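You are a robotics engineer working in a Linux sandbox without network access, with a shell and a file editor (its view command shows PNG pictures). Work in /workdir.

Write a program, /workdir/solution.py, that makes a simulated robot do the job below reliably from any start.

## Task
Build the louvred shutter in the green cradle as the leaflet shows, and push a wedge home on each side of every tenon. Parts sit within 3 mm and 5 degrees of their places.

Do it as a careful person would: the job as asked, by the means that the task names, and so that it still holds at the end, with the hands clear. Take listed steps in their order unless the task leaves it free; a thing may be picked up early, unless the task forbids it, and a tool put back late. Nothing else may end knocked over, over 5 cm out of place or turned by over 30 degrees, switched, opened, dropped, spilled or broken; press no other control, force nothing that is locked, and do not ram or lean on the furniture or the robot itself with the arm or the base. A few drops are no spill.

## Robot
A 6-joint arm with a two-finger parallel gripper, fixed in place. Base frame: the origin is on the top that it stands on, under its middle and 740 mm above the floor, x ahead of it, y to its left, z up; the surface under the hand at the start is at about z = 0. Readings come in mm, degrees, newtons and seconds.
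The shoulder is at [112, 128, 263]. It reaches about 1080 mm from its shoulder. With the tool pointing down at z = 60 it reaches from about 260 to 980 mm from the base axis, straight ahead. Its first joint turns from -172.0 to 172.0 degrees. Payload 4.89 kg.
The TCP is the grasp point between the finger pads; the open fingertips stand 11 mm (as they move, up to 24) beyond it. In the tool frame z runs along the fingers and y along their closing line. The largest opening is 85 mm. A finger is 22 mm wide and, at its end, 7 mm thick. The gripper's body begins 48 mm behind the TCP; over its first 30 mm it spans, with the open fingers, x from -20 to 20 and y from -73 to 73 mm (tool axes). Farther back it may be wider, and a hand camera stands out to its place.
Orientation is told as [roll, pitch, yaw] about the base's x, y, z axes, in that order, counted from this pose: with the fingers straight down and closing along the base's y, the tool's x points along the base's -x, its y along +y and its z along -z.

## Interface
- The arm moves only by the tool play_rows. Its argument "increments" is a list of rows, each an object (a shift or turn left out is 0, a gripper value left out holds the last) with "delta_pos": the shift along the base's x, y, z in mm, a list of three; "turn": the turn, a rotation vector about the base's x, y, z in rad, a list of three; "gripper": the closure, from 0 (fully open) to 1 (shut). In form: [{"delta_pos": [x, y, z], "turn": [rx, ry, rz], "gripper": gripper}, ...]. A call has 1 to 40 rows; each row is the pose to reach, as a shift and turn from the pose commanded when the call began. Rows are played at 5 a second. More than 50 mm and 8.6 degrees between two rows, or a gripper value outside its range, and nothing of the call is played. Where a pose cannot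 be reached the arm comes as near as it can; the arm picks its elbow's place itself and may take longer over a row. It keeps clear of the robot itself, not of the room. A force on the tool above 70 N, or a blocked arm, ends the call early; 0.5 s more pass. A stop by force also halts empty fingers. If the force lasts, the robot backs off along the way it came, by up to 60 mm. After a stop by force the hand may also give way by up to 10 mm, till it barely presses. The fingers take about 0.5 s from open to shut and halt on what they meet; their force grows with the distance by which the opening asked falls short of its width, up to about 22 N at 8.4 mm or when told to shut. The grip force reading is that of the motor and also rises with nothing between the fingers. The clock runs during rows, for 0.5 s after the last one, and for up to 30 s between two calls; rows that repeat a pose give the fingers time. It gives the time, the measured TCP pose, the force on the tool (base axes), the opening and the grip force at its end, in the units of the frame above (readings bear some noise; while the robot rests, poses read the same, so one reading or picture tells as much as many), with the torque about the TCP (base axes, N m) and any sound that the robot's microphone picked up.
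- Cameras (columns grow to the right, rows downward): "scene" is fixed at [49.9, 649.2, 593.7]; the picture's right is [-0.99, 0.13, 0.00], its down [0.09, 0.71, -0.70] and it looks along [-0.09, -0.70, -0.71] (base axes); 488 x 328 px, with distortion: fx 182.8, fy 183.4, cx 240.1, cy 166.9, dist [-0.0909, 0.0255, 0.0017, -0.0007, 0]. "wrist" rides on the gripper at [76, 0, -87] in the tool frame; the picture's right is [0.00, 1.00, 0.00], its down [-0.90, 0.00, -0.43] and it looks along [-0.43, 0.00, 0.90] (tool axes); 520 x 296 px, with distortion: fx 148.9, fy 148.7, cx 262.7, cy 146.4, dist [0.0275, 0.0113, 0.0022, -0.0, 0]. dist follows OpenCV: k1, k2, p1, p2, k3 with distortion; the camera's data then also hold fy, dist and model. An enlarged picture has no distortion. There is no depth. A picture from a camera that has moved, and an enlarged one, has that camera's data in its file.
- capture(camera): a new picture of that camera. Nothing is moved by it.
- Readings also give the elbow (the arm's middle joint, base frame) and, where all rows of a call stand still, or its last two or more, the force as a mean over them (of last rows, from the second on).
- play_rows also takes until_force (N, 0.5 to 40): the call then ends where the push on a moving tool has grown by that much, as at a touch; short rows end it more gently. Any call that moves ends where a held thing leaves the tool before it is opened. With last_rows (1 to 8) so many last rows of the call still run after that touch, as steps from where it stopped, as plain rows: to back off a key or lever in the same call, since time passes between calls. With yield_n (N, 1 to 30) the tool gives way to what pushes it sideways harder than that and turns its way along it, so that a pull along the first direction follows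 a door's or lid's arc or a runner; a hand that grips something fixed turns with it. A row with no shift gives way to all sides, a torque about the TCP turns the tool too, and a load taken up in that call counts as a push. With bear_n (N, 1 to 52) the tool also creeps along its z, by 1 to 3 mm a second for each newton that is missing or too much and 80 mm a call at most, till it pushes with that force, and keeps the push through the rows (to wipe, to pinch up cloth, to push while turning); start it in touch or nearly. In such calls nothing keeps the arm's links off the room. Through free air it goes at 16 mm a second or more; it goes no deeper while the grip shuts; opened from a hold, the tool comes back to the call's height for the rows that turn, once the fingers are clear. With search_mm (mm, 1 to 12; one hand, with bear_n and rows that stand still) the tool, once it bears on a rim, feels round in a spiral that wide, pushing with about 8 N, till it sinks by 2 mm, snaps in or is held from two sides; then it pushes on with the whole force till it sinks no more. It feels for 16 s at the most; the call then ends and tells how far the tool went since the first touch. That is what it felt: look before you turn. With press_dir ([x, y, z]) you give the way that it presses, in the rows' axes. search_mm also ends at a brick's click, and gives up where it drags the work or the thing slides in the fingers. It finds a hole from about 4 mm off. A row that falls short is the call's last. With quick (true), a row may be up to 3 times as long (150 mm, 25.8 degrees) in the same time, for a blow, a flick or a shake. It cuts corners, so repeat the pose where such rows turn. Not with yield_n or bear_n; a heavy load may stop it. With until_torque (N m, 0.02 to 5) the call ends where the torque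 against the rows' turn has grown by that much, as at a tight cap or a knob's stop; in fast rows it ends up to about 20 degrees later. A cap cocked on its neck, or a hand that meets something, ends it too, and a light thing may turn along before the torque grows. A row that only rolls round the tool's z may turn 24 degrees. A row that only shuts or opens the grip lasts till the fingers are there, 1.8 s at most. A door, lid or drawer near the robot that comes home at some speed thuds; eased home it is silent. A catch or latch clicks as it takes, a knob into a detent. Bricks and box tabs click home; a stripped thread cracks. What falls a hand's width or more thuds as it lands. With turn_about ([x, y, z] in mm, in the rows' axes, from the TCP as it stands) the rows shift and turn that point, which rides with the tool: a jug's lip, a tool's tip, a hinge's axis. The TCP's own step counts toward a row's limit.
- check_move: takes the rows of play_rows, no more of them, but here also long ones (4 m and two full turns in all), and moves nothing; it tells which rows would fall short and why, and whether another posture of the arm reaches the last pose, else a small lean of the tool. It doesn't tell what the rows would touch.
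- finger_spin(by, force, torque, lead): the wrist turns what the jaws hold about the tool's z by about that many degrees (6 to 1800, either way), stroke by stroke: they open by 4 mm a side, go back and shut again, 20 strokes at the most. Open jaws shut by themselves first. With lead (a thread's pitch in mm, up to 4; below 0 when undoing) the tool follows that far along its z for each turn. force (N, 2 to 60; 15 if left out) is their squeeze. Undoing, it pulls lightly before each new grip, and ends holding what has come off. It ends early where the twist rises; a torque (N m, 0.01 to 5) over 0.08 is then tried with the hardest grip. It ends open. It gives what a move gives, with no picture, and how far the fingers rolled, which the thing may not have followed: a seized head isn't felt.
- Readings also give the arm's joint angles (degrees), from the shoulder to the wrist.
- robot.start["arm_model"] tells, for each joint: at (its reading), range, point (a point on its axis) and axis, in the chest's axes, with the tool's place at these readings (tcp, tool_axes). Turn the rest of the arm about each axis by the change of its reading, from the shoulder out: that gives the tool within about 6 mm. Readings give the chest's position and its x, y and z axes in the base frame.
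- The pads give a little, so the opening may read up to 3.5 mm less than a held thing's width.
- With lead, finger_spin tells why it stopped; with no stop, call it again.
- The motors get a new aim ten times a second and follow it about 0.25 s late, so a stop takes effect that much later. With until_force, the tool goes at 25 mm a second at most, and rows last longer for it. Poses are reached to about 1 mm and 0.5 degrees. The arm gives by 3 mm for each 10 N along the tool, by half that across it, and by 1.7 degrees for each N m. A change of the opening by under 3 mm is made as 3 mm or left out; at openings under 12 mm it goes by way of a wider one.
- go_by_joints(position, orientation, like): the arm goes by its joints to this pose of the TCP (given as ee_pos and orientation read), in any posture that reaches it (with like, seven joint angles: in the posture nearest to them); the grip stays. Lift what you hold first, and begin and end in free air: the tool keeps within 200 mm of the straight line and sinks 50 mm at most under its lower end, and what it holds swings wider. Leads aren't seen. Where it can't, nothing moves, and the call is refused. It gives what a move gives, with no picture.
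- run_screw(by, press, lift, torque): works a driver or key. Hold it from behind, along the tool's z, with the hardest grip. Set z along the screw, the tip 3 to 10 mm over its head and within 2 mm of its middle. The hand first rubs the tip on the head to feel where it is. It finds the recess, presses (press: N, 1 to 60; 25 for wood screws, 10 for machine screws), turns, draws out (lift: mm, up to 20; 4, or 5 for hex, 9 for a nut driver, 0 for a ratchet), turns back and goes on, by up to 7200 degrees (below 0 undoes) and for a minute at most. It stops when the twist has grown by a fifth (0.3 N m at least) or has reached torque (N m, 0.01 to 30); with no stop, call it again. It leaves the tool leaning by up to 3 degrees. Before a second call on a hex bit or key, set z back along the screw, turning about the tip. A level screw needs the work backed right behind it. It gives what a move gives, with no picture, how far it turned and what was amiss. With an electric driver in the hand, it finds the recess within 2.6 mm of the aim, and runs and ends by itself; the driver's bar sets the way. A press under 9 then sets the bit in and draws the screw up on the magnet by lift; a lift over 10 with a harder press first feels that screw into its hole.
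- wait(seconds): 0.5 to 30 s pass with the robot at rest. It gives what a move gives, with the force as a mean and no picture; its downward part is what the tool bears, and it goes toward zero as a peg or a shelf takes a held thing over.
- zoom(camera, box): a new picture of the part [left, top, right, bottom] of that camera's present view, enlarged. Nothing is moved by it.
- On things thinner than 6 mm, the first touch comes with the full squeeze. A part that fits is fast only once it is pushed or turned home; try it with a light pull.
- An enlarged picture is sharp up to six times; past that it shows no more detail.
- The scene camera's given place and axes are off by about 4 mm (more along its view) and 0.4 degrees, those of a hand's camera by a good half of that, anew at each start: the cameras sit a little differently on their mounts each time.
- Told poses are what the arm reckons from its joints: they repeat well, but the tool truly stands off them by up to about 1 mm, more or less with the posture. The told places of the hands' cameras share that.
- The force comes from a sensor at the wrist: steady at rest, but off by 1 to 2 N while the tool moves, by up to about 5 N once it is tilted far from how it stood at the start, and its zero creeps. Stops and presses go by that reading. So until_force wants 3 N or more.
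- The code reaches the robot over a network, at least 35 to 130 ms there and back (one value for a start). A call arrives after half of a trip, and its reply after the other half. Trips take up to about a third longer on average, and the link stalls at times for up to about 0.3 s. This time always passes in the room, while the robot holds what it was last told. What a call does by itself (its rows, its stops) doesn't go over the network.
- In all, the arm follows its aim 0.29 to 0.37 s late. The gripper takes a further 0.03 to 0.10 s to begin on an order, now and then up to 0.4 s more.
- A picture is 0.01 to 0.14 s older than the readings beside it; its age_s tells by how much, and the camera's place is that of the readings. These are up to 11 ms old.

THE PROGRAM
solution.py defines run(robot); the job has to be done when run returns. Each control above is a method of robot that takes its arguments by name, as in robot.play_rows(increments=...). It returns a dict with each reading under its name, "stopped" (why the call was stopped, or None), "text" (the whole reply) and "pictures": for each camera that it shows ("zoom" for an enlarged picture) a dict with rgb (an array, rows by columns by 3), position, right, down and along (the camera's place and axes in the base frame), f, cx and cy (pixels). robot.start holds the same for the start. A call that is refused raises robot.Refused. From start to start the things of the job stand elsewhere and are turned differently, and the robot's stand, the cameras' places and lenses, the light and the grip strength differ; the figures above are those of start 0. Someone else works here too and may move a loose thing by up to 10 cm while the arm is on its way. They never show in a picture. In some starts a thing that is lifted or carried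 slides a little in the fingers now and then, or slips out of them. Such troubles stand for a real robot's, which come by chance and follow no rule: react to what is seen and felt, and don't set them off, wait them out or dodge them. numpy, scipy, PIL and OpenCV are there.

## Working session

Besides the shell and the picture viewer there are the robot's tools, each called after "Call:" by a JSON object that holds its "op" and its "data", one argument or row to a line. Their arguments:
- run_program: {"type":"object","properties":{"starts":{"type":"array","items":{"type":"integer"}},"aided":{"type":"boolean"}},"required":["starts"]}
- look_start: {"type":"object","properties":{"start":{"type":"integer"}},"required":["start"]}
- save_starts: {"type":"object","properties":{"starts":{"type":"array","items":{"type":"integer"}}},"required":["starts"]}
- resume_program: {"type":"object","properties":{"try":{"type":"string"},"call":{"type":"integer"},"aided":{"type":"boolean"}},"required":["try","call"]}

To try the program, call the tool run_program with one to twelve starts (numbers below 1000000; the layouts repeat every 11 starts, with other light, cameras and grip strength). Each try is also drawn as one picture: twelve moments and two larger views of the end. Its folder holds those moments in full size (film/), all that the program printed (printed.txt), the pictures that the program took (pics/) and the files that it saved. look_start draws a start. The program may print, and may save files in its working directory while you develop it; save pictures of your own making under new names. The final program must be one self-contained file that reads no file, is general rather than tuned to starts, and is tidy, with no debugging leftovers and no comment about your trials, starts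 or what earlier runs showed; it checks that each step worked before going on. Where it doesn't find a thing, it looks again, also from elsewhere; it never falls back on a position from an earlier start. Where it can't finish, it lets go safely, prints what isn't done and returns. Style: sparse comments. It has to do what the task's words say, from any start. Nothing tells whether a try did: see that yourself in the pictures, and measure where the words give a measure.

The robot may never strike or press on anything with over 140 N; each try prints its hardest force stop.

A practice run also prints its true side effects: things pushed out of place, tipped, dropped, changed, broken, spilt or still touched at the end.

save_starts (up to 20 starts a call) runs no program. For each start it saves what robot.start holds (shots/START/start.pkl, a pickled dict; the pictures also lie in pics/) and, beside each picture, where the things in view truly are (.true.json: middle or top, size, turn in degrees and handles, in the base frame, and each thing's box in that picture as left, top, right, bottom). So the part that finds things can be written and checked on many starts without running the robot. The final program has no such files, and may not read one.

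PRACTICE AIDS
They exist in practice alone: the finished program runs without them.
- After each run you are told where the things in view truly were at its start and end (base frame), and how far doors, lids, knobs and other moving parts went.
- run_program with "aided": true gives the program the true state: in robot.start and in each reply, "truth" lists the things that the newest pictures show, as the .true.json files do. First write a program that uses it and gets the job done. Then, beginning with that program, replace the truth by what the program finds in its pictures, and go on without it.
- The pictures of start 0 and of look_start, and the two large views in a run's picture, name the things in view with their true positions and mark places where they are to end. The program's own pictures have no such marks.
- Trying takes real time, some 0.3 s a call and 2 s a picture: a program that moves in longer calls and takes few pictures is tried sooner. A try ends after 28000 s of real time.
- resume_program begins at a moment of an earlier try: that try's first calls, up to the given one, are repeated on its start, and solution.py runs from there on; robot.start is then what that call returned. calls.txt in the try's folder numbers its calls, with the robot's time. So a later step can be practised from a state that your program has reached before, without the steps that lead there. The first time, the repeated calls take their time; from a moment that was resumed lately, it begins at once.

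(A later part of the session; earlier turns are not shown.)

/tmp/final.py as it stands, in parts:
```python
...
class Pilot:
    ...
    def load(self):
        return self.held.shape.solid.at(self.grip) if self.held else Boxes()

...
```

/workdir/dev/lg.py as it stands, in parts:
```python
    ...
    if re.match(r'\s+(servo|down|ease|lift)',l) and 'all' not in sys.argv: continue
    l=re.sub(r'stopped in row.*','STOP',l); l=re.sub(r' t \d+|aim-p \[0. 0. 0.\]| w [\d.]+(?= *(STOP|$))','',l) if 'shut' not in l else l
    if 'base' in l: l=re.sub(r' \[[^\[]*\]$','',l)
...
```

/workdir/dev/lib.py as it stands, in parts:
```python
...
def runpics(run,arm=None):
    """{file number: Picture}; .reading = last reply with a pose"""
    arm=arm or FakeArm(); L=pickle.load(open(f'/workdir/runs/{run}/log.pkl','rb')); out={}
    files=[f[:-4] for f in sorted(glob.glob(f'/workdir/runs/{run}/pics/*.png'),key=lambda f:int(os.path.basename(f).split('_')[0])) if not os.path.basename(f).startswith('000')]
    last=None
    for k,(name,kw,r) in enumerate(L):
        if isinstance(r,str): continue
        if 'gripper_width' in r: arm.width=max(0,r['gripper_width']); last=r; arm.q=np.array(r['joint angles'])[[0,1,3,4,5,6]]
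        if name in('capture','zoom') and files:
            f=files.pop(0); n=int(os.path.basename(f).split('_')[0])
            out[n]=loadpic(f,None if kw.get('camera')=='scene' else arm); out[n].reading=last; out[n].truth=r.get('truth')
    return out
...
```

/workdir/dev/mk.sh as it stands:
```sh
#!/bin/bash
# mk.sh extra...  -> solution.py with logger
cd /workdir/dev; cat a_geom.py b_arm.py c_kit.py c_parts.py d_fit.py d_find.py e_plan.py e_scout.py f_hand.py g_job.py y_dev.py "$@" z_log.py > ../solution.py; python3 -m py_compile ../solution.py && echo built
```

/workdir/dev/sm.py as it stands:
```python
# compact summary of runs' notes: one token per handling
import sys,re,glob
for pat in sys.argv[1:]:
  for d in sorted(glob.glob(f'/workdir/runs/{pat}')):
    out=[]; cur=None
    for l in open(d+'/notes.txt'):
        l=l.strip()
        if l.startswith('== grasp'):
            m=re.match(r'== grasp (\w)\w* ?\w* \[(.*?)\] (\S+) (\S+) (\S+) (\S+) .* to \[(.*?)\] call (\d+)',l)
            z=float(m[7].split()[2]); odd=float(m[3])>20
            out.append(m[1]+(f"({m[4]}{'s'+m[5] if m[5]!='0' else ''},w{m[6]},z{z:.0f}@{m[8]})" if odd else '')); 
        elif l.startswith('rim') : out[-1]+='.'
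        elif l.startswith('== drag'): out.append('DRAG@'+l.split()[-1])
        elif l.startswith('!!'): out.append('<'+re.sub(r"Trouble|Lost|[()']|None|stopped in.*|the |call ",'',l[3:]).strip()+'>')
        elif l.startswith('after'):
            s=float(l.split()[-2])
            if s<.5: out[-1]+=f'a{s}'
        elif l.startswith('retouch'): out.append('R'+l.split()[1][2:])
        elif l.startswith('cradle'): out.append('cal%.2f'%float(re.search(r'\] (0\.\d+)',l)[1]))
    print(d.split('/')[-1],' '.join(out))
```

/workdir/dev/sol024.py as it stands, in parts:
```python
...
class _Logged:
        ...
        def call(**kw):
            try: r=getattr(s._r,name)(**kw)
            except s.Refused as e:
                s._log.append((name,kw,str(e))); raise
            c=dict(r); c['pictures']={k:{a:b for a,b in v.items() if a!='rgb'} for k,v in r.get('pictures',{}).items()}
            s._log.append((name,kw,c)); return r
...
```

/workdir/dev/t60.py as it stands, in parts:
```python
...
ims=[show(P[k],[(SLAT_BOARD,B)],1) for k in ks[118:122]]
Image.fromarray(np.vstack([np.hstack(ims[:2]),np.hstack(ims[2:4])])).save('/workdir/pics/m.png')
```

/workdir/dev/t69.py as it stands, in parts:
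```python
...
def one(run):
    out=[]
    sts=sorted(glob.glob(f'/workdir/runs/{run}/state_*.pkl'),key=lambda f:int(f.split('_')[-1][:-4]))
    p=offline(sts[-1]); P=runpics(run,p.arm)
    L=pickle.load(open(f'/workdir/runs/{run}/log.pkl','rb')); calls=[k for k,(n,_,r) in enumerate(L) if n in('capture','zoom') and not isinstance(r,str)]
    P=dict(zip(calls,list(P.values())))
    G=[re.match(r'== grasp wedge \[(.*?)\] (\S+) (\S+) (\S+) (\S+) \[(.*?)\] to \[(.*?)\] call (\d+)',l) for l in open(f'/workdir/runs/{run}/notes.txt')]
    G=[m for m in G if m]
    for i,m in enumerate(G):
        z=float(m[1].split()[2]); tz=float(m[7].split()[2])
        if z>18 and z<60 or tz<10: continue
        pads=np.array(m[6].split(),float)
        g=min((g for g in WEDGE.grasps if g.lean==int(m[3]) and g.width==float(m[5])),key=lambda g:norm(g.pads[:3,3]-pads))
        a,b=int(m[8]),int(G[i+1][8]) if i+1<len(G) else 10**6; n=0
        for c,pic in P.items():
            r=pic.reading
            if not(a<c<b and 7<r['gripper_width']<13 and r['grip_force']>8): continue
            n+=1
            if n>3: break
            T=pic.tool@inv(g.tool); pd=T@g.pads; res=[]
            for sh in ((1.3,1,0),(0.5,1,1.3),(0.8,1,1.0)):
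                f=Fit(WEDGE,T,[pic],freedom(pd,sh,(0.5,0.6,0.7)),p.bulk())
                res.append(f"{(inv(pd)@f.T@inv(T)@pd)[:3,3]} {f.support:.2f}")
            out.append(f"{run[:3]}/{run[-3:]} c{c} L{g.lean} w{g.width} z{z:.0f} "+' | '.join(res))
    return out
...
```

Call:
{"op": "resume_program", "data": {
  "try": "052_start136",
  "call": 65
}}

```text
start 136: the program ran to its end; ended at 151 s after 14 calls; force stops 0; side effects: none; picture: runs/055_start136/film.png
truly, at the start (base frame, mm): lower stile middle [854.0, 389.0, 23.0], turned -50.0 degrees; upper stile middle [910.0, 437.0, 23.0], turned -50.0 degrees; tenoned rail middle [712.0, 414.0, 76.0], turned -140.0 degrees; tenoned rail middle [783.0, 330.0, 76.0], turned -140.0 degrees; tenoned rail middle [987.0, 164.0, 17.0], turned 55.0 degrees; oak slat middle [336.0, 25.0, 64.0], turned -135.0 degrees; oak slat middle [288.0, -23.0, 64.0], turned -135.0 degrees; oak slat middle [392.0, -32.0, 64.0], turned -135.0 degrees; oak slat middle [344.0, -80.0, 64.0], turned -135.0 degrees; oak slat middle [449.0, -88.0, 64.0], turned -135.0 degrees; oak slat middle [401.0, -136.0, 64.0], turned -135.0 degrees; oak slat middle [506.0, -145.0, 64.0], turned -135.0 degrees; oak slat middle [457.0, -193.0, 64.0], turned -135.0 degrees; small walnut wedge middle [235.0, -121.0, 25.0], turned -175.0 degrees; small walnut wedge middle [235.0, 140.0, 17.0], turned -44.0 degrees; small walnut wedge middle [467.0, -258.0, 17.0], turned 124.0 degrees
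truly, at the end (base frame, mm): lower stile middle [608.0, 113.0, 29.0], turned -135.0 degrees; upper stile middle [910.0, 437.0, 23.0], turned -50.0 degrees; tenoned rail middle [712.0, 414.0, 76.0], turned -140.0 degrees; tenoned rail middle [783.0, 330.0, 76.0], turned -140.0 degrees; tenoned rail middle [987.0, 164.0, 17.0], turned 55.0 degrees; oak slat middle [336.0, 25.0, 64.0], turned -135.0 degrees; oak slat middle [288.0, -23.0, 64.0], turned -135.0 degrees; oak slat middle [392.0, -32.0, 64.0], turned -135.0 degrees; oak slat middle [344.0, -80.0, 64.0], turned -135.0 degrees; oak slat middle [449.0, -88.0, 64.0], turned -135.0 degrees; oak slat middle [401.0, -136.0, 64.0], turned -135.0 degrees; oak slat middle [506.0, -145.0, 64.0], turned -135.0 degrees; oak slat middle [457.0, -193.0, 64.0], turned -135.0 degrees; small walnut wedge middle [235.0, -121.0, 25.0], turned -175.0 degrees; small walnut wedge middle [235.0, 140.0, 17.0], turned -44.0 degrees; small walnut wedge middle [467.0, -258.0, 17.0], turned 124.0 degrees
7.126962295305994 (7.144947514715939, 0.45798343545837983)
True
```

```bash
cd /workdir; grep -v "servo\|surplus" runs/054_start140/notes.txt | sed 's/\[.0\.[0-9]*+.*\.[0-9]*.\] \[/[/; s/stopped in row.*/STOP/; s/ t [0-9]* aim-p//' | cut -c1-130 | head -16; echo; cat runs/055_start136/notes.txt | sed 's/stopped in row.*/STOP/; s/ t [0-9]* aim-p//' | cut -c1-120
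```

```text
inspect lower stile 0.89 [ 20.1 404.5 22.5][ 0.  0. -134.1] tilt 0.0
== drag [ 20. 405.  23.] [ -5. -19.   0.] 0 [120.   0.   0.] call 6
pre lower stile [ 0.2 0.1 -0. ][-0. -0. -0.2] 0.88 110
    down  [ 0.1 -0.2  0.3] F [0.1 0.3 0.7] w 51.9  
    shut  [0.2 0.2 0.4] F [-0.4 -0.1  0.8] w 33.9  
    drawn  [0.1 0.2 0.7] F [0.1 0.1 0.7] w 33.9  
    ease  [0.2 0.4 0.7] F [0.2 0.6 0.3] w 33.9  
inspect lower stile 0.89 [ 15.2 384. 21.8][ 0. 0. -134.] tilt 0.0
== grasp lower stile [ 15. 384.  22.] 67.4 12 -12 34 [15.  0.  0.] to [311. 113.  29.] call 20
pre lower stile [-0.3 -1.2 0.1][ 0.2 -0.3 -0.1] 0.87 125
    floor h=-1.3 [0. 0. 0.] F [-0.1  0.4  1.3] w 43.5 STOP
    down  [-0.2  0.  -0.2] F [-0.5  0.7  0.5] w 43.5  
    shut  [ 0.   0.  -0.3] F [-0.1  0.9  0.4] w 33.9  
    lift  [ 0.6  0.6 -0.5] F [-0.1  0.1 -1.2] w 33.9  
  held [-1.4 -0.1 -0. ][ 0.1 3.8 -0.2] 0.81 103 slid [-0.5 0.3 5.5][-0.1 -0.1 0.2] 0.87
  base [ 0. -0.4 0. ][ 0. 0. -0.] 0.79 84

    ease  [0.  0.  0.3] F [-4.6 -0.5 13.3] w 34.1  
    touch h=-0.4 [0. 0. 0.] F [0.2 0.6 0.5] w 0.0 STOP
    touch h=-0.5 [0. 0. 0.] F [0.1 0.9 0.8] w 0.0 STOP
after [ 0.1 -0.3 0. ][ 0.2 -0.1 -0.1] 0.84 209
stile [ 0.3 -0.1 29. ][ -0. -0. -180.] 0.87
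```

```bash
cd /workdir/dev; ./mk.sh; mkdir -p bak56; cp ?_*.py bak56/
```

```text
built
```

Call:
{"op": "run_program", "data": {
  "starts": [144,145,146,147,148,149,150,151,152,153,154]
}}

```text
start 144: the program ran to its end; ended at 1180 s after 688 calls; force stops 0; side effects: none; picture: runs/056_start144/film.png
truly, at the start (base frame, mm): lower stile middle [843.0, 360.0, 23.0], turned -50.0 degrees; upper stile middle [900.0, 407.0, 23.0], turned -50.0 degrees; tenoned rail middle [702.0, 384.0, 76.0], turned -140.0 degrees; tenoned rail middle [773.0, 300.0, 76.0], turned -140.0 degrees; tenoned rail middle [984.0, 208.0, 18.0], turned -90.0 degrees; oak slat middle [336.0, 25.0, 64.0], turned -135.0 degrees; oak slat middle [288.0, -23.0, 64.0], turned -135.0 degrees; oak slat middle [392.0, -32.0, 64.0], turned -135.0 degrees; oak slat middle [344.0, -80.0, 64.0], turned -135.0 degrees; oak slat middle [449.0, -88.0, 64.0], turned -135.0 degrees; oak slat middle [401.0, -136.0, 64.0], turned -135.0 degrees; oak slat middle [506.0, -145.0, 64.0], turned -135.0 degrees; oak slat middle [457.0, -193.0, 64.0], turned -135.0 degrees; small walnut wedge middle [241.0, -182.0, 3.0], turned -126.0 degrees; small walnut wedge middle [188.0, 134.0, 17.0], turned 91.0 degrees; small walnut wedge middle [334.0, -240.0, 25.0], turned -145.0 degrees
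truly, at the end (base frame, mm): lower stile middle [609.0, 113.0, 29.0], turned -135.0 degrees; upper stile middle [610.0, 113.0, 149.0], turned -135.0 degrees; tenoned rail middle [609.0, 113.0, 98.0], turned -135.0 degrees; tenoned rail middle [707.0, 211.0, 98.0], turned -135.0 degrees; tenoned rail middle [512.0, 16.0, 98.0], turned 45.0 degrees; oak slat middle [535.0, 39.0, 86.0], turned 90.0 degrees; oak slat middle [683.0, 187.0, 86.0], turned -90.0 degrees; oak slat middle [552.0, 56.0, 86.0], turned -90.0 degrees; oak slat middle [666.0, 171.0, 86.0], turned -90.0 degrees; oak slat middle [569.0, 73.0, 86.0], turned -90.0 degrees; oak slat middle [649.0, 154.0, 86.0], turned -90.0 degrees; oak slat middle [586.0, 90.0, 86.0], turned -90.0 degrees; oak slat middle [632.0, 137.0, 86.0], turned -90.0 degrees; small walnut wedge middle [522.0, 25.0, 163.0], turned -135.0 degrees; small walnut wedge middle [698.0, 201.0, 163.0], turned 45.0 degrees; small walnut wedge middle [619.0, 123.0, 163.0], turned -135.0 degrees
The shutter is built and wedged.

start 145: the program ran to its end; ended at 1176 s after 684 calls; force stops 0; side effects: none; picture: runs/056_start145/film.png
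truly, at the start (base frame, mm): lower stile middle [63.0, 428.0, 23.0], turned 47.0 degrees; upper stile middle [25.0, 571.0, 22.0], turned 24.0 degrees; tenoned rail middle [56.0, 285.0, 76.0], turned -43.0 degrees; tenoned rail middle [130.0, 366.0, 76.0], turned -43.0 degrees; tenoned rail middle [205.0, 446.0, 76.0], turned -43.0 degrees; oak slat middle [400.0, -88.0, 64.0], turned -45.0 degrees; oak slat middle [448.0, -136.0, 64.0], turned -45.0 degrees; oak slat middle [456.0, -32.0, 64.0], turned -45.0 degrees; oak slat middle [504.0, -80.0, 64.0], turned -45.0 degrees; oak slat middle [513.0, 25.0, 64.0], turned -45.0 degrees; oak slat middle [561.0, -23.0, 64.0], turned -45.0 degrees; oak slat middle [569.0, 81.0, 64.0], turned -45.0 degrees; oak slat middle [617.0, 33.0, 64.0], turned -45.0 degrees; small walnut wedge middle [511.0, -250.0, 25.0], turned -99.0 degrees; small walnut wedge middle [261.0, -208.0, 17.0], turned 86.0 degrees; small walnut wedge middle [572.0, -175.0, 25.0], turned -63.0 degrees
truly, at the end (base frame, mm): lower stile middle [312.0, 184.0, 29.0], turned -45.0 degrees; upper stile middle [312.0, 183.0, 149.0], turned -45.0 degrees; tenoned rail middle [214.0, 281.0, 98.0], turned -45.0 degrees; tenoned rail middle [409.0, 86.0, 98.0], turned -45.0 degrees; tenoned rail middle [312.0, 183.0, 98.0], turned -45.0 degrees; oak slat middle [352.0, 143.0, 86.0], turned 0.0 degrees; oak slat middle [272.0, 224.0, 86.0], turned 0.0 degrees; oak slat middle [237.0, 258.0, 86.0], turned 0.0 degrees; oak slat middle [255.0, 241.0, 86.0], turned 0.0 degrees; oak slat middle [386.0, 109.0, 86.0], turned 0.0 degrees; oak slat middle [369.0, 126.0, 86.0], turned 0.0 degrees; small walnut wedge middle [321.0, 174.0, 163.0], turned 135.0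 degrees; small walnut wedge middle [302.0, 193.0, 163.0], turned 135.0 degrees; small walnut wedge middle [205.0, 291.0, 163.0], turned -45.0 degrees; small walnut wedge middle [400.0, 96.0, 163.0], turned -45.0 degrees; small walnut wedge middle [419.0, 76.0, 163.0], turned 134.0 degrees
The shutter is built and wedged.

start 146: the program ran to its end; ended at 776 s after 466 calls; force stops 0; side effects: none; picture: runs/056_start146/film.png
truly, at the start (base frame, mm): lower stile middle [69.0, 393.0, 23.0], turned 36.0 degrees; upper stile middle [26.0, 453.0, 23.0], turned 36.0 degrees; tenoned rail middle [35.0, 254.0, 76.0], turned -54.0 degrees; tenoned rail middle [124.0, 319.0, 76.0], turned -54.0 degrees; tenoned rail middle [337.0, 462.0, 19.0], turned 121.0 degrees; oak slat middle [435.0, -124.0, 64.0], turned -45.0 degrees; oak slat middle [483.0, -172.0, 64.0], turned -45.0 degrees; oak slat middle [491.0, -67.0, 64.0], turned -45.0 degrees; oak slat middle [540.0, -115.0, 64.0], turned -45.0 degrees; oak slat middle [548.0, -11.0, 64.0], turned -45.0 degrees; oak slat middle [596.0, -59.0, 64.0], turned -45.0 degrees; oak slat middle [605.0, 46.0, 64.0], turned -45.0 degrees; oak slat middle [653.0, -2.0, 64.0], turned -45.0 degrees; small walnut wedge middle [408.0, -305.0, 17.0], turned -132.0 degrees; small walnut wedge middle [568.0, -224.0, 25.0], turned -37.0 degrees; small walnut wedge middle [658.0, -71.0, 25.0], turned 134.0 degrees
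truly, at the end (base frame, mm): lower stile middle [347.0, 149.0, 29.0], turned -45.0 degrees; upper stile middle [26.0, 453.0, 23.0], turned 36.0 degrees; tenoned rail middle [250.0, 246.0, 98.0], turned -45.0 degrees; tenoned rail middle [391.0, 380.0, 60.0], turned -43.0 degrees; tenoned rail middle [337.0, 462.0, 19.0], turned 121.0 degrees; oak slat middle [307.0, 189.0, 86.0], turned 0.0 degrees; oak slat middle [324.0, 172.0, 86.0], turned 0.0 degrees; oak slat middle [273.0, 223.0, 86.0], turned 0.0 degrees; oak slat middle [290.0, 206.0, 86.0], turned 0.0 degrees; oak slat middle [387.0, 108.0, 86.0], turned 0.0 degrees; oak slat middle [370.0, 125.0, 86.0], turned 0.0 degrees; oak slat middle [421.0, 74.0, 86.0], turned 0.0 degrees; oak slat middle [404.0, 91.0, 86.0], turned 0.0 degrees; small walnut wedge middle [613.0, 109.0, 17.0], turned 36.0 degrees; small walnut wedge middle [731.0, -66.0, 25.0], turned 173.0 degrees; small walnut wedge middle [699.0, 28.0, 17.0], turned -99.0 degrees
Stopped: the rail is not recognised
Not done: 2 x rail not fitted; 1 x upper stile not fitted; 6 x wedge not fitted; 6 x wedge not pushed home

start 147: the program ran to its end; ended at 1112 s after 653 calls; force stops 0; side effects: none; picture: runs/056_start147/film.png
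truly, at the start (base frame, mm): lower stile middle [854.0, 389.0, 23.0], turned -50.0 degrees; upper stile middle [910.0, 437.0, 23.0], turned -50.0 degrees; tenoned rail middle [712.0, 414.0, 76.0], turned -140.0 degrees; tenoned rail middle [783.0, 330.0, 76.0], turned -140.0 degrees; oak slat middle [336.0, 25.0, 64.0], turned -135.0 degrees; oak slat middle [288.0, -23.0, 64.0], turned -135.0 degrees; oak slat middle [392.0, -32.0, 64.0], turned -135.0 degrees; oak slat middle [344.0, -80.0, 64.0], turned -135.0 degrees; oak slat middle [449.0, -88.0, 64.0], turned -135.0 degrees; oak slat middle [401.0, -136.0, 64.0], turned -135.0 degrees; oak slat middle [506.0, -145.0, 64.0], turned -135.0 degrees; oak slat middle [457.0, -193.0, 64.0], turned -135.0 degrees; small walnut wedge middle [235.0, -121.0, 25.0], turned -175.0 degrees; small walnut wedge middle [235.0, 140.0, 17.0], turned -44.0 degrees; small walnut wedge middle [484.0, -223.0, 25.0], turned 46.0 degrees; small walnut wedge middle [257.0, -153.0, 25.0], turned -172.0 degrees
truly, at the end (base frame, mm): lower stile middle [609.0, 113.0, 29.0], turned -135.0 degrees; upper stile middle [609.0, 113.0, 149.0], turned -135.0 degrees; tenoned rail middle [609.0, 113.0, 98.0], turned -135.0 degrees; tenoned rail middle [707.0, 211.0, 98.0], turned -135.0 degrees; tenoned rail middle [511.0, 16.0, 98.0], turned 45.0 degrees; oak slat middle [534.0, 39.0, 86.0], turned 90.0 degrees; oak slat middle [683.0, 187.0, 86.0], turned -90.0 degrees; oak slat middle [552.0, 56.0, 86.0], turned -90.0 degrees; oak slat middle [666.0, 170.0, 86.0], turned -90.0 degrees; oak slat middle [569.0, 73.0, 86.0], turned -90.0 degrees; oak slat middle [649.0, 154.0, 86.0], turned -90.0 degrees; oak slat middle [585.0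, 90.0, 86.0], turned -90.0 degrees; oak slat middle [632.0, 137.0, 86.0], turned -90.0 degrees; small walnut wedge middle [697.0, 201.0, 163.0], turned -135.0 degrees; small walnut wedge middle [717.0, 221.0, 163.0], turned 45.0 degrees; small walnut wedge middle [619.0, 124.0, 163.0], turned -138.0 degrees
The shutter is built and wedged.

start 148: the program ran to its end; ended at 1031 s after 600 calls; force stops 0; side effects: none; picture: runs/056_start148/film.png
truly, at the start (base frame, mm): lower stile middle [66.0, 350.0, 23.0], turned 48.0 degrees; upper stile middle [-14.0, 439.0, 23.0], turned -155.0 degrees; tenoned rail middle [61.0, 207.0, 76.0], turned -42.0 degrees; tenoned rail middle [134.0, 289.0, 76.0], turned -42.0 degrees; tenoned rail middle [208.0, 371.0, 76.0], turned -42.0 degrees; oak slat middle [400.0, -159.0, 64.0], turned -45.0 degrees; oak slat middle [448.0, -207.0, 64.0], turned -45.0 degrees; oak slat middle [456.0, -103.0, 64.0], turned -45.0 degrees; oak slat middle [504.0, -151.0, 64.0], turned -45.0 degrees; oak slat middle [513.0, -46.0, 64.0], turned -45.0 degrees; oak slat middle [561.0, -94.0, 64.0], turned -45.0 degrees; oak slat middle [569.0, 11.0, 64.0], turned -45.0 degrees; oak slat middle [617.0, -37.0, 64.0], turned -45.0 degrees; small walnut wedge middle [671.0, -136.0, 25.0], turned -156.0 degrees; small walnut wedge middle [660.0, -166.0, 25.0], turned 139.0 degrees; small walnut wedge middle [679.0, -22.0, 17.0], turned 72.0 degrees
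truly, at the end (base frame, mm): lower stile middle [312.0, 113.0, 29.0], turned -45.0 degrees; upper stile middle [312.0, 113.0, 149.0], turned 135.0 degrees; tenoned rail middle [409.0, 15.0, 98.0], turned 135.0 degrees; tenoned rail middle [214.0, 211.0, 98.0], turned 135.0 degrees; tenoned rail middle [312.0, 113.0, 98.0], turned -45.0 degrees; oak slat middle [288.0, 136.0, 86.0], turned 0.0 degrees; oak slat middle [352.0, 73.0, 86.0], turned 0.0 degrees; oak slat middle [271.0, 153.0, 86.0], turned 0.0 degrees; oak slat middle [386.0, 39.0, 86.0], turned 0.0 degrees; oak slat middle [369.0, 56.0, 86.0], turned 0.0 degrees; oak slat middle [254.0, 170.0, 86.0], turned 0.0 degrees; oak slat middle [238.0, 187.0, 86.0], turned 0.0 degrees; small walnut wedge middle [205.0, 220.0, 163.0], turned 135.0 degrees; small walnut wedge middle [322.0, 103.0, 163.0], turned -45.0 degrees; small walnut wedge middle [302.0, 122.0, 163.0], turned 135.0 degrees; small walnut wedge middle [399.0, 25.0, 163.0], turned 135.0 degrees
The shutter is built and wedged.

start 149: the program ran to its end; ended at 1257 s after 676 calls; force stops 0; side effects: none; picture: runs/056_start149/film.png
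truly, at the start (base frame, mm): lower stile middle [827.0, 387.0, 23.0], turned -41.0 degrees; upper stile middle [876.0, 442.0, 23.0], turned -41.0 degrees; tenoned rail middle [684.0, 390.0, 76.0], turned -131.0 degrees; tenoned rail middle [766.0, 318.0, 76.0], turned -131.0 degrees; tenoned rail middle [848.0, 245.0, 76.0], turned -131.0 degrees; oak slat middle [322.0, 17.0, 64.0], turned -134.0 degrees; oak slat middle [275.0, -33.0, 64.0], turned -134.0 degrees; oak slat middle [380.0, -39.0, 64.0], turned -134.0 degrees; oak slat middle [333.0, -88.0, 64.0], turned -134.0 degrees; oak slat middle [438.0, -94.0, 64.0], turned -134.0 degrees; oak slat middle [391.0, -143.0, 64.0], turned -134.0 degrees; oak slat middle [496.0, -149.0, 64.0], turned -134.0 degrees; oak slat middle [449.0, -198.0, 64.0], turned -134.0 degrees; small walnut wedge middle [436.0, -268.0, 25.0], turned -50.0 degrees; small walnut wedge middle [421.0, -222.0, 25.0], turned -67.0 degrees; small walnut wedge middle [337.0, -246.0, 25.0], turned -12.0 degrees
truly, at the end (base frame, mm): lower stile middle [609.0, 113.0, 29.0], turned -135.0 degrees; upper stile middle [609.0, 113.0, 149.0], turned -135.0 degrees; tenoned rail middle [511.0, 16.0, 98.0], turned -135.0 degrees; tenoned rail middle [609.0, 113.0, 98.0], turned -135.0 degrees; tenoned rail middle [707.0, 211.0, 98.0], turned -135.0 degrees; oak slat middle [666.0, 171.0, 86.0], turned 90.0 degrees; oak slat middle [683.0, 188.0, 86.0], turned -90.0 degrees; oak slat middle [535.0, 39.0, 86.0], turned -90.0 degrees; oak slat middle [552.0, 56.0, 86.0], turned -90.0 degrees; oak slat middle [632.0, 137.0, 86.0], turned -90.0 degrees; oak slat middle [569.0, 73.0, 86.0], turned -90.0 degrees; oak slat middle [649.0, 153.0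, 86.0], turned -90.0 degrees; small walnut wedge middle [697.0, 201.0, 163.0], turned 45.0 degrees; small walnut wedge middle [522.0, 25.0, 163.0], turned 45.0 degrees; small walnut wedge middle [717.0, 220.0, 163.0], turned 45.0 degrees; small walnut wedge middle [619.0, 123.0, 163.0], turned 45.0 degrees
The shutter is built and wedged.

start 150: the program ran to its end; ended at 1216 s after 695 calls; force stops 0; side effects: none; picture: runs/056_start150/film.png
truly, at the start (base frame, mm): lower stile middle [832.0, 387.0, 23.0], turned -53.0 degrees; upper stile middle [891.0, 431.0, 23.0], turned -53.0 degrees; tenoned rail middle [692.0, 419.0, 76.0], turned -143.0 degrees; tenoned rail middle [759.0, 331.0, 76.0], turned -143.0 degrees; tenoned rail middle [959.0, 205.0, 17.0], turned -122.0 degrees; oak slat middle [336.0, 25.0, 64.0], turned -135.0 degrees; oak slat middle [288.0, -23.0, 64.0], turned -135.0 degrees; oak slat middle [392.0, -32.0, 64.0], turned -135.0 degrees; oak slat middle [344.0, -80.0, 64.0], turned -135.0 degrees; oak slat middle [449.0, -88.0, 64.0], turned -135.0 degrees; oak slat middle [401.0, -136.0, 64.0], turned -135.0 degrees; oak slat middle [506.0, -145.0, 64.0], turned -135.0 degrees; oak slat middle [457.0, -193.0, 64.0], turned -135.0 degrees; small walnut wedge middle [164.0, -72.0, 17.0], turned -92.0 degrees; small walnut wedge middle [248.0, 104.0, 17.0], turned -38.0 degrees; small walnut wedge middle [357.0, -237.0, 25.0], turned -122.0 degrees
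truly, at the end (base frame, mm): lower stile middle [609.0, 113.0, 29.0], turned -135.0 degrees; upper stile middle [609.0, 113.0, 149.0], turned -135.0 degrees; tenoned rail middle [609.0, 113.0, 98.0], turned -135.0 degrees; tenoned rail middle [707.0, 211.0, 98.0], turned -135.0 degrees; tenoned rail middle [511.0, 16.0, 98.0], turned -135.0 degrees; oak slat middle [535.0, 39.0, 86.0], turned 90.0 degrees; oak slat middle [683.0, 188.0, 86.0], turned -90.0 degrees; oak slat middle [552.0, 56.0, 86.0], turned -90.0 degrees; oak slat middle [666.0, 170.0, 86.0], turned -90.0 degrees; oak slat middle [569.0, 73.0, 86.0], turned -90.0 degrees; oak slat middle [649.0, 153.0, 86.0], turned -90.0 degrees; oak slat middle [586.0, 90.0, 86.0], turned -90.0 degrees; oak slat middle [632.0, 137.0, 86.0], turned -90.0 degrees; small walnut wedge middle [697.0, 201.0, 163.0], turned -135.0 degrees; small walnut wedge middle [717.0, 221.0, 163.0], turned 46.0 degrees; small walnut wedge middle [619.0, 123.0, 163.0], turned -135.0 degrees
The shutter is built and wedged.

start 151: the program ran to its end; ended at 1411 s after 752 calls; force stops 0; side effects: none; picture: runs/056_start151/film.png
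truly, at the start (base frame, mm): lower stile middle [39.0, 346.0, 23.0], turned 44.0 degrees; upper stile middle [31.0, 480.0, 23.0], turned 46.0 degrees; tenoned rail middle [24.0, 203.0, 76.0], turned -46.0 degrees; tenoned rail middle [103.0, 280.0, 76.0], turned -46.0 degrees; tenoned rail middle [253.0, 462.0, 17.0], turned 95.0 degrees; oak slat middle [400.0, -159.0, 64.0], turned -45.0 degrees; oak slat middle [448.0, -207.0, 64.0], turned -45.0 degrees; oak slat middle [456.0, -102.0, 64.0], turned -45.0 degrees; oak slat middle [504.0, -151.0, 64.0], turned -45.0 degrees; oak slat middle [513.0, -46.0, 64.0], turned -45.0 degrees; oak slat middle [561.0, -94.0, 64.0], turned -45.0 degrees; oak slat middle [569.0, 11.0, 64.0], turned -45.0 degrees; oak slat middle [617.0, -37.0, 64.0], turned -45.0 degrees; small walnut wedge middle [225.0, -274.0, 17.0], turned -7.0 degrees; small walnut wedge middle [455.0, -291.0, 17.0], turned 23.0 degrees; small walnut wedge middle [669.0, -130.0, 25.0], turned 149.0 degrees
truly, at the end (base frame, mm): lower stile middle [312.0, 113.0, 29.0], turned -45.0 degrees; upper stile middle [312.0, 113.0, 149.0], turned -45.0 degrees; tenoned rail middle [312.0, 113.0, 98.0], turned 135.0 degrees; tenoned rail middle [215.0, 211.0, 98.0], turned 135.0 degrees; tenoned rail middle [410.0, 16.0, 98.0], turned 135.0 degrees; oak slat middle [289.0, 136.0, 86.0], turned 0.0 degrees; oak slat middle [352.0, 73.0, 86.0], turned 0.0 degrees; oak slat middle [272.0, 153.0, 86.0], turned 0.0 degrees; oak slat middle [386.0, 39.0, 86.0], turned 0.0 degrees; oak slat middle [369.0, 56.0, 86.0], turned 0.0 degrees; oak slat middle [255.0, 170.0, 86.0], turned 0.0 degrees; oak slat middle [238.0, 187.0, 86.0], turned 0.0 degrees; small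 walnut wedge middle [303.0, 123.0, 163.0], turned 135.0 degrees; small walnut wedge middle [205.0, 221.0, 163.0], turned 135.0 degrees; small walnut wedge middle [225.0, 201.0, 163.0], turned 135.0 degrees; small walnut wedge middle [322.0, 103.0, 163.0], turned 135.0 degrees
The shutter is built and wedged.

start 152: the program ran to its end; ended at 1057 s after 618 calls; force stops 0; side effects: none; picture: runs/056_start152/film.png
truly, at the start (base frame, mm): lower stile middle [136.0, 344.0, 23.0], turned 49.0 degrees; upper stile middle [80.0, 392.0, 23.0], turned 49.0 degrees; tenoned rail middle [133.0, 200.0, 76.0], turned -41.0 degrees; tenoned rail middle [205.0, 283.0, 76.0], turned -41.0 degrees; tenoned rail middle [295.0, 421.0, 75.0], turned -45.0 degrees; oak slat middle [470.0, -159.0, 64.0], turned -45.0 degrees; oak slat middle [518.0, -207.0, 64.0], turned -45.0 degrees; oak slat middle [527.0, -103.0, 64.0], turned -45.0 degrees; oak slat middle [575.0, -151.0, 64.0], turned -45.0 degrees; oak slat middle [583.0, -46.0, 64.0], turned -45.0 degrees; oak slat middle [631.0, -94.0, 64.0], turned -45.0 degrees; oak slat middle [640.0, 11.0, 64.0], turned -45.0 degrees; oak slat middle [688.0, -37.0, 64.0], turned -45.0 degrees; small walnut wedge middle [436.0, -291.0, 17.0], turned -137.0 degrees; small walnut wedge middle [585.0, -286.0, 25.0], turned 89.0 degrees; small walnut wedge middle [734.0, -139.0, 25.0], turned 38.0 degrees
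truly, at the end (base frame, mm): lower stile middle [382.0, 113.0, 29.0], turned -45.0 degrees; upper stile middle [383.0, 113.0, 149.0], turned -45.0 degrees; tenoned rail middle [480.0, 15.0, 98.0], turned 135.0 degrees; tenoned rail middle [285.0, 210.0, 98.0], turned -45.0 degrees; tenoned rail middle [383.0, 113.0, 98.0], turned -45.0 degrees; oak slat middle [325.0, 170.0, 86.0], turned 0.0 degrees; oak slat middle [342.0, 153.0, 86.0], turned 0.0 degrees; oak slat middle [359.0, 136.0, 86.0], turned 0.0 degrees; oak slat middle [308.0, 187.0, 86.0], turned 0.0 degrees; oak slat middle [423.0, 73.0, 86.0], turned 0.0 degrees; oak slat middle [406.0, 90.0, 86.0], turned 0.0 degrees; oak slat middle [457.0, 39.0, 86.0], turned 0.0 degrees; oak slat middle [440.0, 56.0, 86.0], turned 0.0 degrees; small walnut wedge middle [393.0, 103.0, 163.0], turned -45.0 degrees; small walnut wedge middle [275.0, 220.0, 163.0], turned 135.0 degrees; small walnut wedge middle [490.0, 6.0, 163.0], turned 135.0 degrees
The shutter is built and wedged.

start 153: the program ran to its end; ended at 1111 s after 634 calls; force stops 0; side effects: none; picture: runs/056_start153/film.png
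truly, at the start (base frame, mm): lower stile middle [823.0, 377.0, 23.0], turned -42.0 degrees; upper stile middle [872.0, 432.0, 23.0], turned -42.0 degrees; tenoned rail middle [679.0, 382.0, 76.0], turned -132.0 degrees; tenoned rail middle [761.0, 308.0, 76.0], turned -132.0 degrees; tenoned rail middle [843.0, 235.0, 76.0], turned -132.0 degrees; oak slat middle [336.0, 25.0, 64.0], turned -135.0 degrees; oak slat middle [288.0, -23.0, 64.0], turned -135.0 degrees; oak slat middle [392.0, -32.0, 64.0], turned -135.0 degrees; oak slat middle [344.0, -80.0, 64.0], turned -135.0 degrees; oak slat middle [449.0, -88.0, 64.0], turned -135.0 degrees; oak slat middle [401.0, -136.0, 64.0], turned -135.0 degrees; oak slat middle [506.0, -145.0, 64.0], turned -135.0 degrees; oak slat middle [457.0, -193.0, 64.0], turned -135.0 degrees; small walnut wedge middle [291.0, -93.0, 25.0], turned -66.0 degrees; small walnut wedge middle [301.0, 119.0, 17.0], turned 25.0 degrees; small walnut wedge middle [282.0, -211.0, 17.0], turned 164.0 degrees
truly, at the end (base frame, mm): lower stile middle [609.0, 113.0, 29.0], turned -135.0 degrees; upper stile middle [609.0, 113.0, 149.0], turned -135.0 degrees; tenoned rail middle [511.0, 16.0, 98.0], turned -135.0 degrees; tenoned rail middle [609.0, 113.0, 98.0], turned -135.0 degrees; tenoned rail middle [707.0, 211.0, 98.0], turned -135.0 degrees; oak slat middle [535.0, 39.0, 86.0], turned 90.0 degrees; oak slat middle [683.0, 187.0, 86.0], turned -90.0 degrees; oak slat middle [552.0, 56.0, 86.0], turned -90.0 degrees; oak slat middle [666.0, 170.0, 86.0], turned -90.0 degrees; oak slat middle [569.0, 73.0, 86.0], turned -90.0 degrees; oak slat middle [649.0, 153.0, 86.0], turned -90.0 degrees; oak slat middle [585.0, 90.0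, 86.0], turned -90.0 degrees; oak slat middle [632.0, 137.0, 86.0], turned -90.0 degrees; small walnut wedge middle [716.0, 221.0, 163.0], turned 45.0 degrees; small walnut wedge middle [697.0, 202.0, 163.0], turned 46.0 degrees; small walnut wedge middle [599.0, 104.0, 163.0], turned -135.0 degrees
The shutter is built and wedged.

start 154: the program ran to its end; ended at 471 s after 299 calls; force stops 0; side effects: none; picture: runs/056_start154/film.png
truly, at the start (base frame, mm): lower stile middle [55.0, 393.0, 23.0], turned 45.0 degrees; upper stile middle [23.0, 533.0, 22.0], turned 52.0 degrees; tenoned rail middle [44.0, 250.0, 76.0], turned -45.0 degrees; tenoned rail middle [121.0, 329.0, 76.0], turned -45.0 degrees; tenoned rail middle [238.0, 490.0, 67.0], turned -174.0 degrees; oak slat middle [407.0, -85.0, 64.0], turned -48.0 degrees; oak slat middle [453.0, -135.0, 64.0], turned -48.0 degrees; oak slat middle [466.0, -31.0, 64.0], turned -48.0 degrees; oak slat middle [512.0, -81.0, 64.0], turned -48.0 degrees; oak slat middle [526.0, 23.0, 64.0], turned -48.0 degrees; oak slat middle [571.0, -27.0, 64.0], turned -48.0 degrees; oak slat middle [585.0, 77.0, 64.0], turned -48.0 degrees; oak slat middle [631.0, 26.0, 64.0], turned -48.0 degrees; small walnut wedge middle [345.0, -240.0, 17.0], turned -24.0 degrees; small walnut wedge middle [538.0, -217.0, 25.0], turned -63.0 degrees; small walnut wedge middle [567.0, -170.0, 25.0], turned -176.0 degrees
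truly, at the end (base frame, mm): lower stile middle [311.0, 184.0, 29.0], turned -45.0 degrees; upper stile middle [23.0, 533.0, 22.0], turned 52.0 degrees; tenoned rail middle [44.0, 250.0, 76.0], turned -45.0 degrees; tenoned rail middle [121.0, 329.0, 76.0], turned -45.0 degrees; tenoned rail middle [238.0, 490.0, 67.0], turned -174.0 degrees; oak slat middle [407.0, -85.0, 64.0], turned -48.0 degrees; oak slat middle [453.0, -135.0, 64.0], turned -48.0 degrees; oak slat middle [481.0, -46.0, 65.0], turned -49.0 degrees; oak slat middle [515.0, -85.0, 65.0], turned -48.0 degrees; oak slat middle [526.0, 23.0, 64.0], turned -48.0 degrees; oak slat middle [236.0, 259.0, 86.0], turned 0.0 degrees; oak slat middle [585.0, 77.0, 64.0], turned -48.0 degrees; oak slat middle [631.0, 26.0, 64.0], turned -48.0 degrees; small walnut wedge middle [345.0, -240.0, 17.0], turned -24.0 degrees; small walnut wedge middle [538.0, -217.0, 25.0], turned -63.0 degrees; small walnut wedge middle [629.0, 79.0, 25.0], turned 155.0 degrees
Stopped: the slat is not where it was seen
Not done: 7 x slat not fitted; 3 x rail not fitted; 1 x upper stile not fitted; 6 x wedge not fitted; 6 x wedge not pushed home
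```

```bash
cd /workdir; python3 dev/sm.py '056*' | sed 's/ s\. s\. s\. s\. s\. s\. s\. s\. / 8s /; s/ R-*[0-9.]*//g' | cut -c1-420; F='s/\[.0\.[0-9]*+.*\.[0-9]*.\] \[/[/; s/stopped in row.*/STOP/; s/ t [0-9]* aim-p//'; grep -v "servo\|surplus" runs/056_start154/notes.txt | sed "$F" | awk '/grasp slat/{n++} n>=2' | cut -c1-140 | head -42
```

```text
056_start144 cal0.78 l. 8s r. r. r(-102,w34,z18@323) r(-38,w34,z98@342). u. w(38s0.0,w8.6,z170@428). w. w. w. w <way was cut short 519> <wedge is not in fingers 519> w. DRAG@560 w(110s0.0,w11.6,z3@572) w(-38s0.0,w11.6,z170@593).
056_start145 cal0.78 l. s. s. s. s. s. s <slat is not in fingers 194> s.. s. s. r. r. r. u. w. w <wedge is not in fingers 447> w. w(52s0.0,w11.6,z170@487). w. w. w(110s0.0,w11.6,z3@548) <wedge is not where it was 550> w(72s0.0,w11.6,z3@572) w(38s0.0,w11.6,z170@593).
056_start146 cal0.79 l. 8s r. r <way was cut short 294> <rail is not in fingers 294> <rail is not recognised 310> <rail is not recognised 326> <rail is not recognised 354> <rail is not recognised 388> <rail is not recognised 402> <rail is not recognised 418> <rail is not recognised 432> <rail is not recognised 466> <END Traceback most recent last:>
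056_start147 cal0.78 l. 8s r. r. r(102,w36,z17@312) r(50s0.0,w20,z98@331). u(12s-6,w34,z149@363). w..... w. w. w. w. w.
056_start148 cal0.79 l. 8s r. r. r. u. w(12,w8.6,z170@394)... w. w. w. w. w.
056_start149 cal0.77 l. 8s r. r. r. u. w. w. w. w. w. DRAG@503 <wedge is not where it was 505> DRAG@532 DRAG@544 w(0s0.0,w34,z3@561) w(-38s0.0,w11.6,z170@582).
056_start150 cal0.78 l <lower stile is not in fingers 51> l. s <slat is not in fingers 97> 8s r. r. r(-90,w36,z17@361) r(-35s0.0,w20,z98@380) <rail is not in fingers 387> r(-35s0.0,w20,z98@403). u. w(38s0.0,w8.6,z170@490). w. w. w... w. w.
056_start151 cal0.80 l. 8s r. r. r(-90,w36,z17@324) r(-38,w36,z66@343) r. u.. w. w. w. w. w(72s0.0,w11.6,z3@541) w(38s0.0,w11.6,z170@562). w(0s0.0,w34,z3@587) w(-38s0.0,w11.6,z170@608) <way was cut short 618> <wedge is not in fingers 618> w(20s0.0,w34,z3@640) w(-38s0.0,w11.6,z170@661).
056_start152 cal0.78 l... 8s r. r. r. u. w. w. w. w. w. w.
056_start153 cal0.79 l. 8s r. r. r. u. w. w. w. w. w. DRAG@504 w(-110s0.0,w11.6,z3@518) w(-38s0.0,w11.6,z170@538).
056_start154 cal0.77 l. s. s <slat is not in fingers 97> <slat is not recognised 111> <slat is not recognised 125> <slat is not where it was seen 148> <slat is not where it was seen 171> <slat is not where it was seen 194> <slat is not recognised 221> <slat is not recognised 248> <slat is not where it was seen 275> <slat is not where it was seen 299> <END Traceback most recent last:>
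== grasp slat [466. -31.  64.] 6.0 0 0 32 [ 0. -4. 43.] to [253. 241.  86.] call 90
pre slat [-0.5 0.9 0.1][-0.1 -0.1 0.2] 0.71 164
    down  [ 0.3  0.4 -0.4] F [ 0.4 -0.4  0.8] w 50.0  
    shut  [ 0.3  0.6 -0.6] F [-0.8 -0.1  3.7] w 32.0  
    lift  [ 0.8  0.8 -0. ] F [-0.5  0.4 -0.5] w 32.0  
!! Lost('the slat is not in the fingers') call 97 STOP
hunt slat 0.26 [492.4 -55.7 73.7][ 3.6 -6.3 143.5]
inspect slat 0.19 [486. -50.1 60.8][ 5.4 11. -47.6] tilt 11.9
!! Lost('the slat is not recognised') call 111 None
hunt slat 0.25 [ 623.7 -361.5 64.7][ -6. -3.4 108.3]
inspect slat 0.23 [ 618.7 -390.6 55. ][ -0. -0. -72.3] tilt 0.0
!! Lost('the slat is not recognised') call 125 None
hunt slat 0.17 [ 649.1 -334.2 62.6][-0.9 -2.1 1.5]
hunt slat 0.42 [520.6 8.7 11.3][-63.6 -75.3 78.8]
!! Lost('the slat is not where it was seen') call 148 None
hunt slat 0.13 [ 632.1 -326.9 59.5][ 3.7 -2.7 144.8]
hunt slat 0.27 [534.5 -5.4 64.3][-2. 4.4 72.5]
!! Lost('the slat is not where it was seen') call 171 None
hunt slat 0.14 [ 637.2 -326.4 56.8][-11. -8.5 137. ]
hunt slat 0.31 [477.5 -12.7 16.2][70.4 81.2 75.6]
!! Lost('the slat is not where it was seen') call 194 None
hunt slat 0.13 [ 789.2 -194.7 61.3][ -5. -4.2 -54.9]
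hunt slat 0.26 [ 700.5 -284.6 65.3][ 9.8 -3.8 -159.4]
inspect slat 0.26 [ 720.2 -317.2 65.5][ 2.5 13.2 81.9] tilt 12.3
!! Lost('the slat is not recognised') call 221 None
hunt slat 0.11 [ 783.2 -192.6 61.5][ -7.1 -9.8 -78.1]
hunt slat 0.24 [511.1 -26.9 21.9][ 57.5 -80. -92.3]
inspect slat 0.35 [497.7 -45. 56.4][ 3.2 -17. 165.8] tilt 11.9
!! Lost('the slat is not recognised') call 248 None
hunt slat 0.15 [ 793.8 -190. 63.6][ -0.9 1.6 138.4]
hunt slat 0.22 [568.9 57.2 5.7][ -14.8 -115.7 120.8]
!! Lost('the slat is not where it was seen') call 275 None
hunt slat 0.14 [ 616.6 -365.7 64.1][ -5.1 -7.7 -77.3]
hunt slat 0.25 [549.7 33.2 24.5][ -15.2 -114.8 117.7]
!! Lost('the slat is not where it was seen') call 299 None
!! END Traceback (most recent call last):
  File "solution.py", line 2116, in run
    builder.build()
    ~~~~~~~~~~~~~^^
  File "solution.py", line 2092, in build
    self.assemble()
    ~~~~~~~~~~~~~^^
```

```bash
cd /workdir; F='s/\[.0\.[0-9]*+.*\.[0-9]*.\] \[/[/; s/stopped in row.*/STOP/; s/ t [0-9]* aim-p//'; grep -v "servo\|surplus" runs/056_start146/notes.txt | sed "$F" | awk '/grasp rail/{n++} n>=2' | cut -c1-140 | head -24; cat > dev/pp.py <<'EOF'
# pp.py RUN call... : montage of the pictures of these calls (next picture at or after the call)
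import sys,pickle,glob,os,cv2,numpy as np
run=sys.argv[1]; L=pickle.load(open(f'/workdir/runs/{run}/log.pkl','rb'))
files=[f for f in sorted(glob.glob(f'/workdir/runs/{run}/pics/*.png'),key=lambda f:int(os.path.basename(f).split('_')[0])) if not os.path.basename(f).startswith('000')]
calls=[k for k,(n,_,r) in enumerate(L) if n in('capture','zoom') and not isinstance(r,str)]
ims=[]
for c in map(int,sys.argv[2:]):
    k=next(i for i,x in enumerate(calls) if x>=c); im=cv2.resize(cv2.imread(files[k]),(520,296)); cv2.putText(im,f'{run[-3:]} {calls[k]}',(4,16),0,.55,(0,255,255),2); ims.append(im)
ims+=[0*ims[0]]*(len(ims)%2)
cv2.imwrite('/workdir/pics/m.png',np.vstack([np.hstack(ims[i:i+2]) for i in range(0,len(ims),2)]))
EOF
python3 dev/pp.py 056_start154 109 111; cp pics/m.png pics/a.png; python3 dev/pp.py 056_start146 308 310; python3 -c "
import cv2,numpy as np
cv2.imwrite('/workdir/pics/m.png',np.vstack([cv2.imread('/workdir/pics/a.png'),cv2.imread('/workdir/pics/m.png')]))"
```

```text
== grasp rail [123. 318.  75.] 6.0 12 0 34 [ 0.  0. 22.] to [346. 148.  98.] call 285
pre rail [-0.2 -0.2 -0.1][ 0.1 -0.1 0. ] 0.69 198
    down  [-1.2 -1.6 -0.3] F [-0.5 -0.5  0.6] w 51.8  
    shut  [-1.  -1.5 -0.3] F [-0.2 -0.4  0.4] w 33.9  
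    lift  [-0.9 -1.5 -0.5] F [-0.2 -0.4 -1.1] w 33.9  
!! Trouble('the way was cut short') call 294 STOP
!! Lost('the rail is not in the fingers') call 294 STOP
hunt rail 0.31 [409.5 586. 75.3][ 4.1 -10.9 158.9]
inspect rail 0.37 [448.6 593.6 76.4][ 0.5 4.4 -81.3] tilt 4.1
!! Lost('the rail is not recognised') call 310 None
hunt rail 0.3 [374.1 363. 69.9][ -2.4 7.6 129.7]
inspect rail 0.82 [389.4 362.5 68.8][ 12.8 9.7 125.2] tilt 13.0
!! Lost('the rail is not recognised') call 326 None
hunt rail 0.2 [409.2 341.9 21.7][116.1 -17.7 113.5]
hunt rail 0.28 [376.1 360.7 66.4][ 3.5 0.3 129.6]
inspect rail 0.68 [381.8 372.2 66.5][ 3.7 18.1 169.9] tilt 12.4
!! Lost('the rail is not recognised') call 354 None
hunt rail 0.18 [ 845.3 -211.1 72.2][ 5.5 -7.9 -95.1]
hunt rail 0.2 [365.7 398.2 23.9][-73.1 66. 73.4]
hunt rail 0.38 [145.7 328.1 67.7][ 1.5 4. 109.8]
inspect rail 0.31 [120.9 349.2 75.2][ 7.5 10.7 -147.1] tilt 9.8
!! Lost('the rail is not recognised') call 388 None
hunt rail 0.29 [371.3 627.1 32. ][-117.9 21.8 109.5]
inspect rail 0.43 [409.7 640.4 25. ][ 44. 78.3 -25.6] tilt 88.8
```

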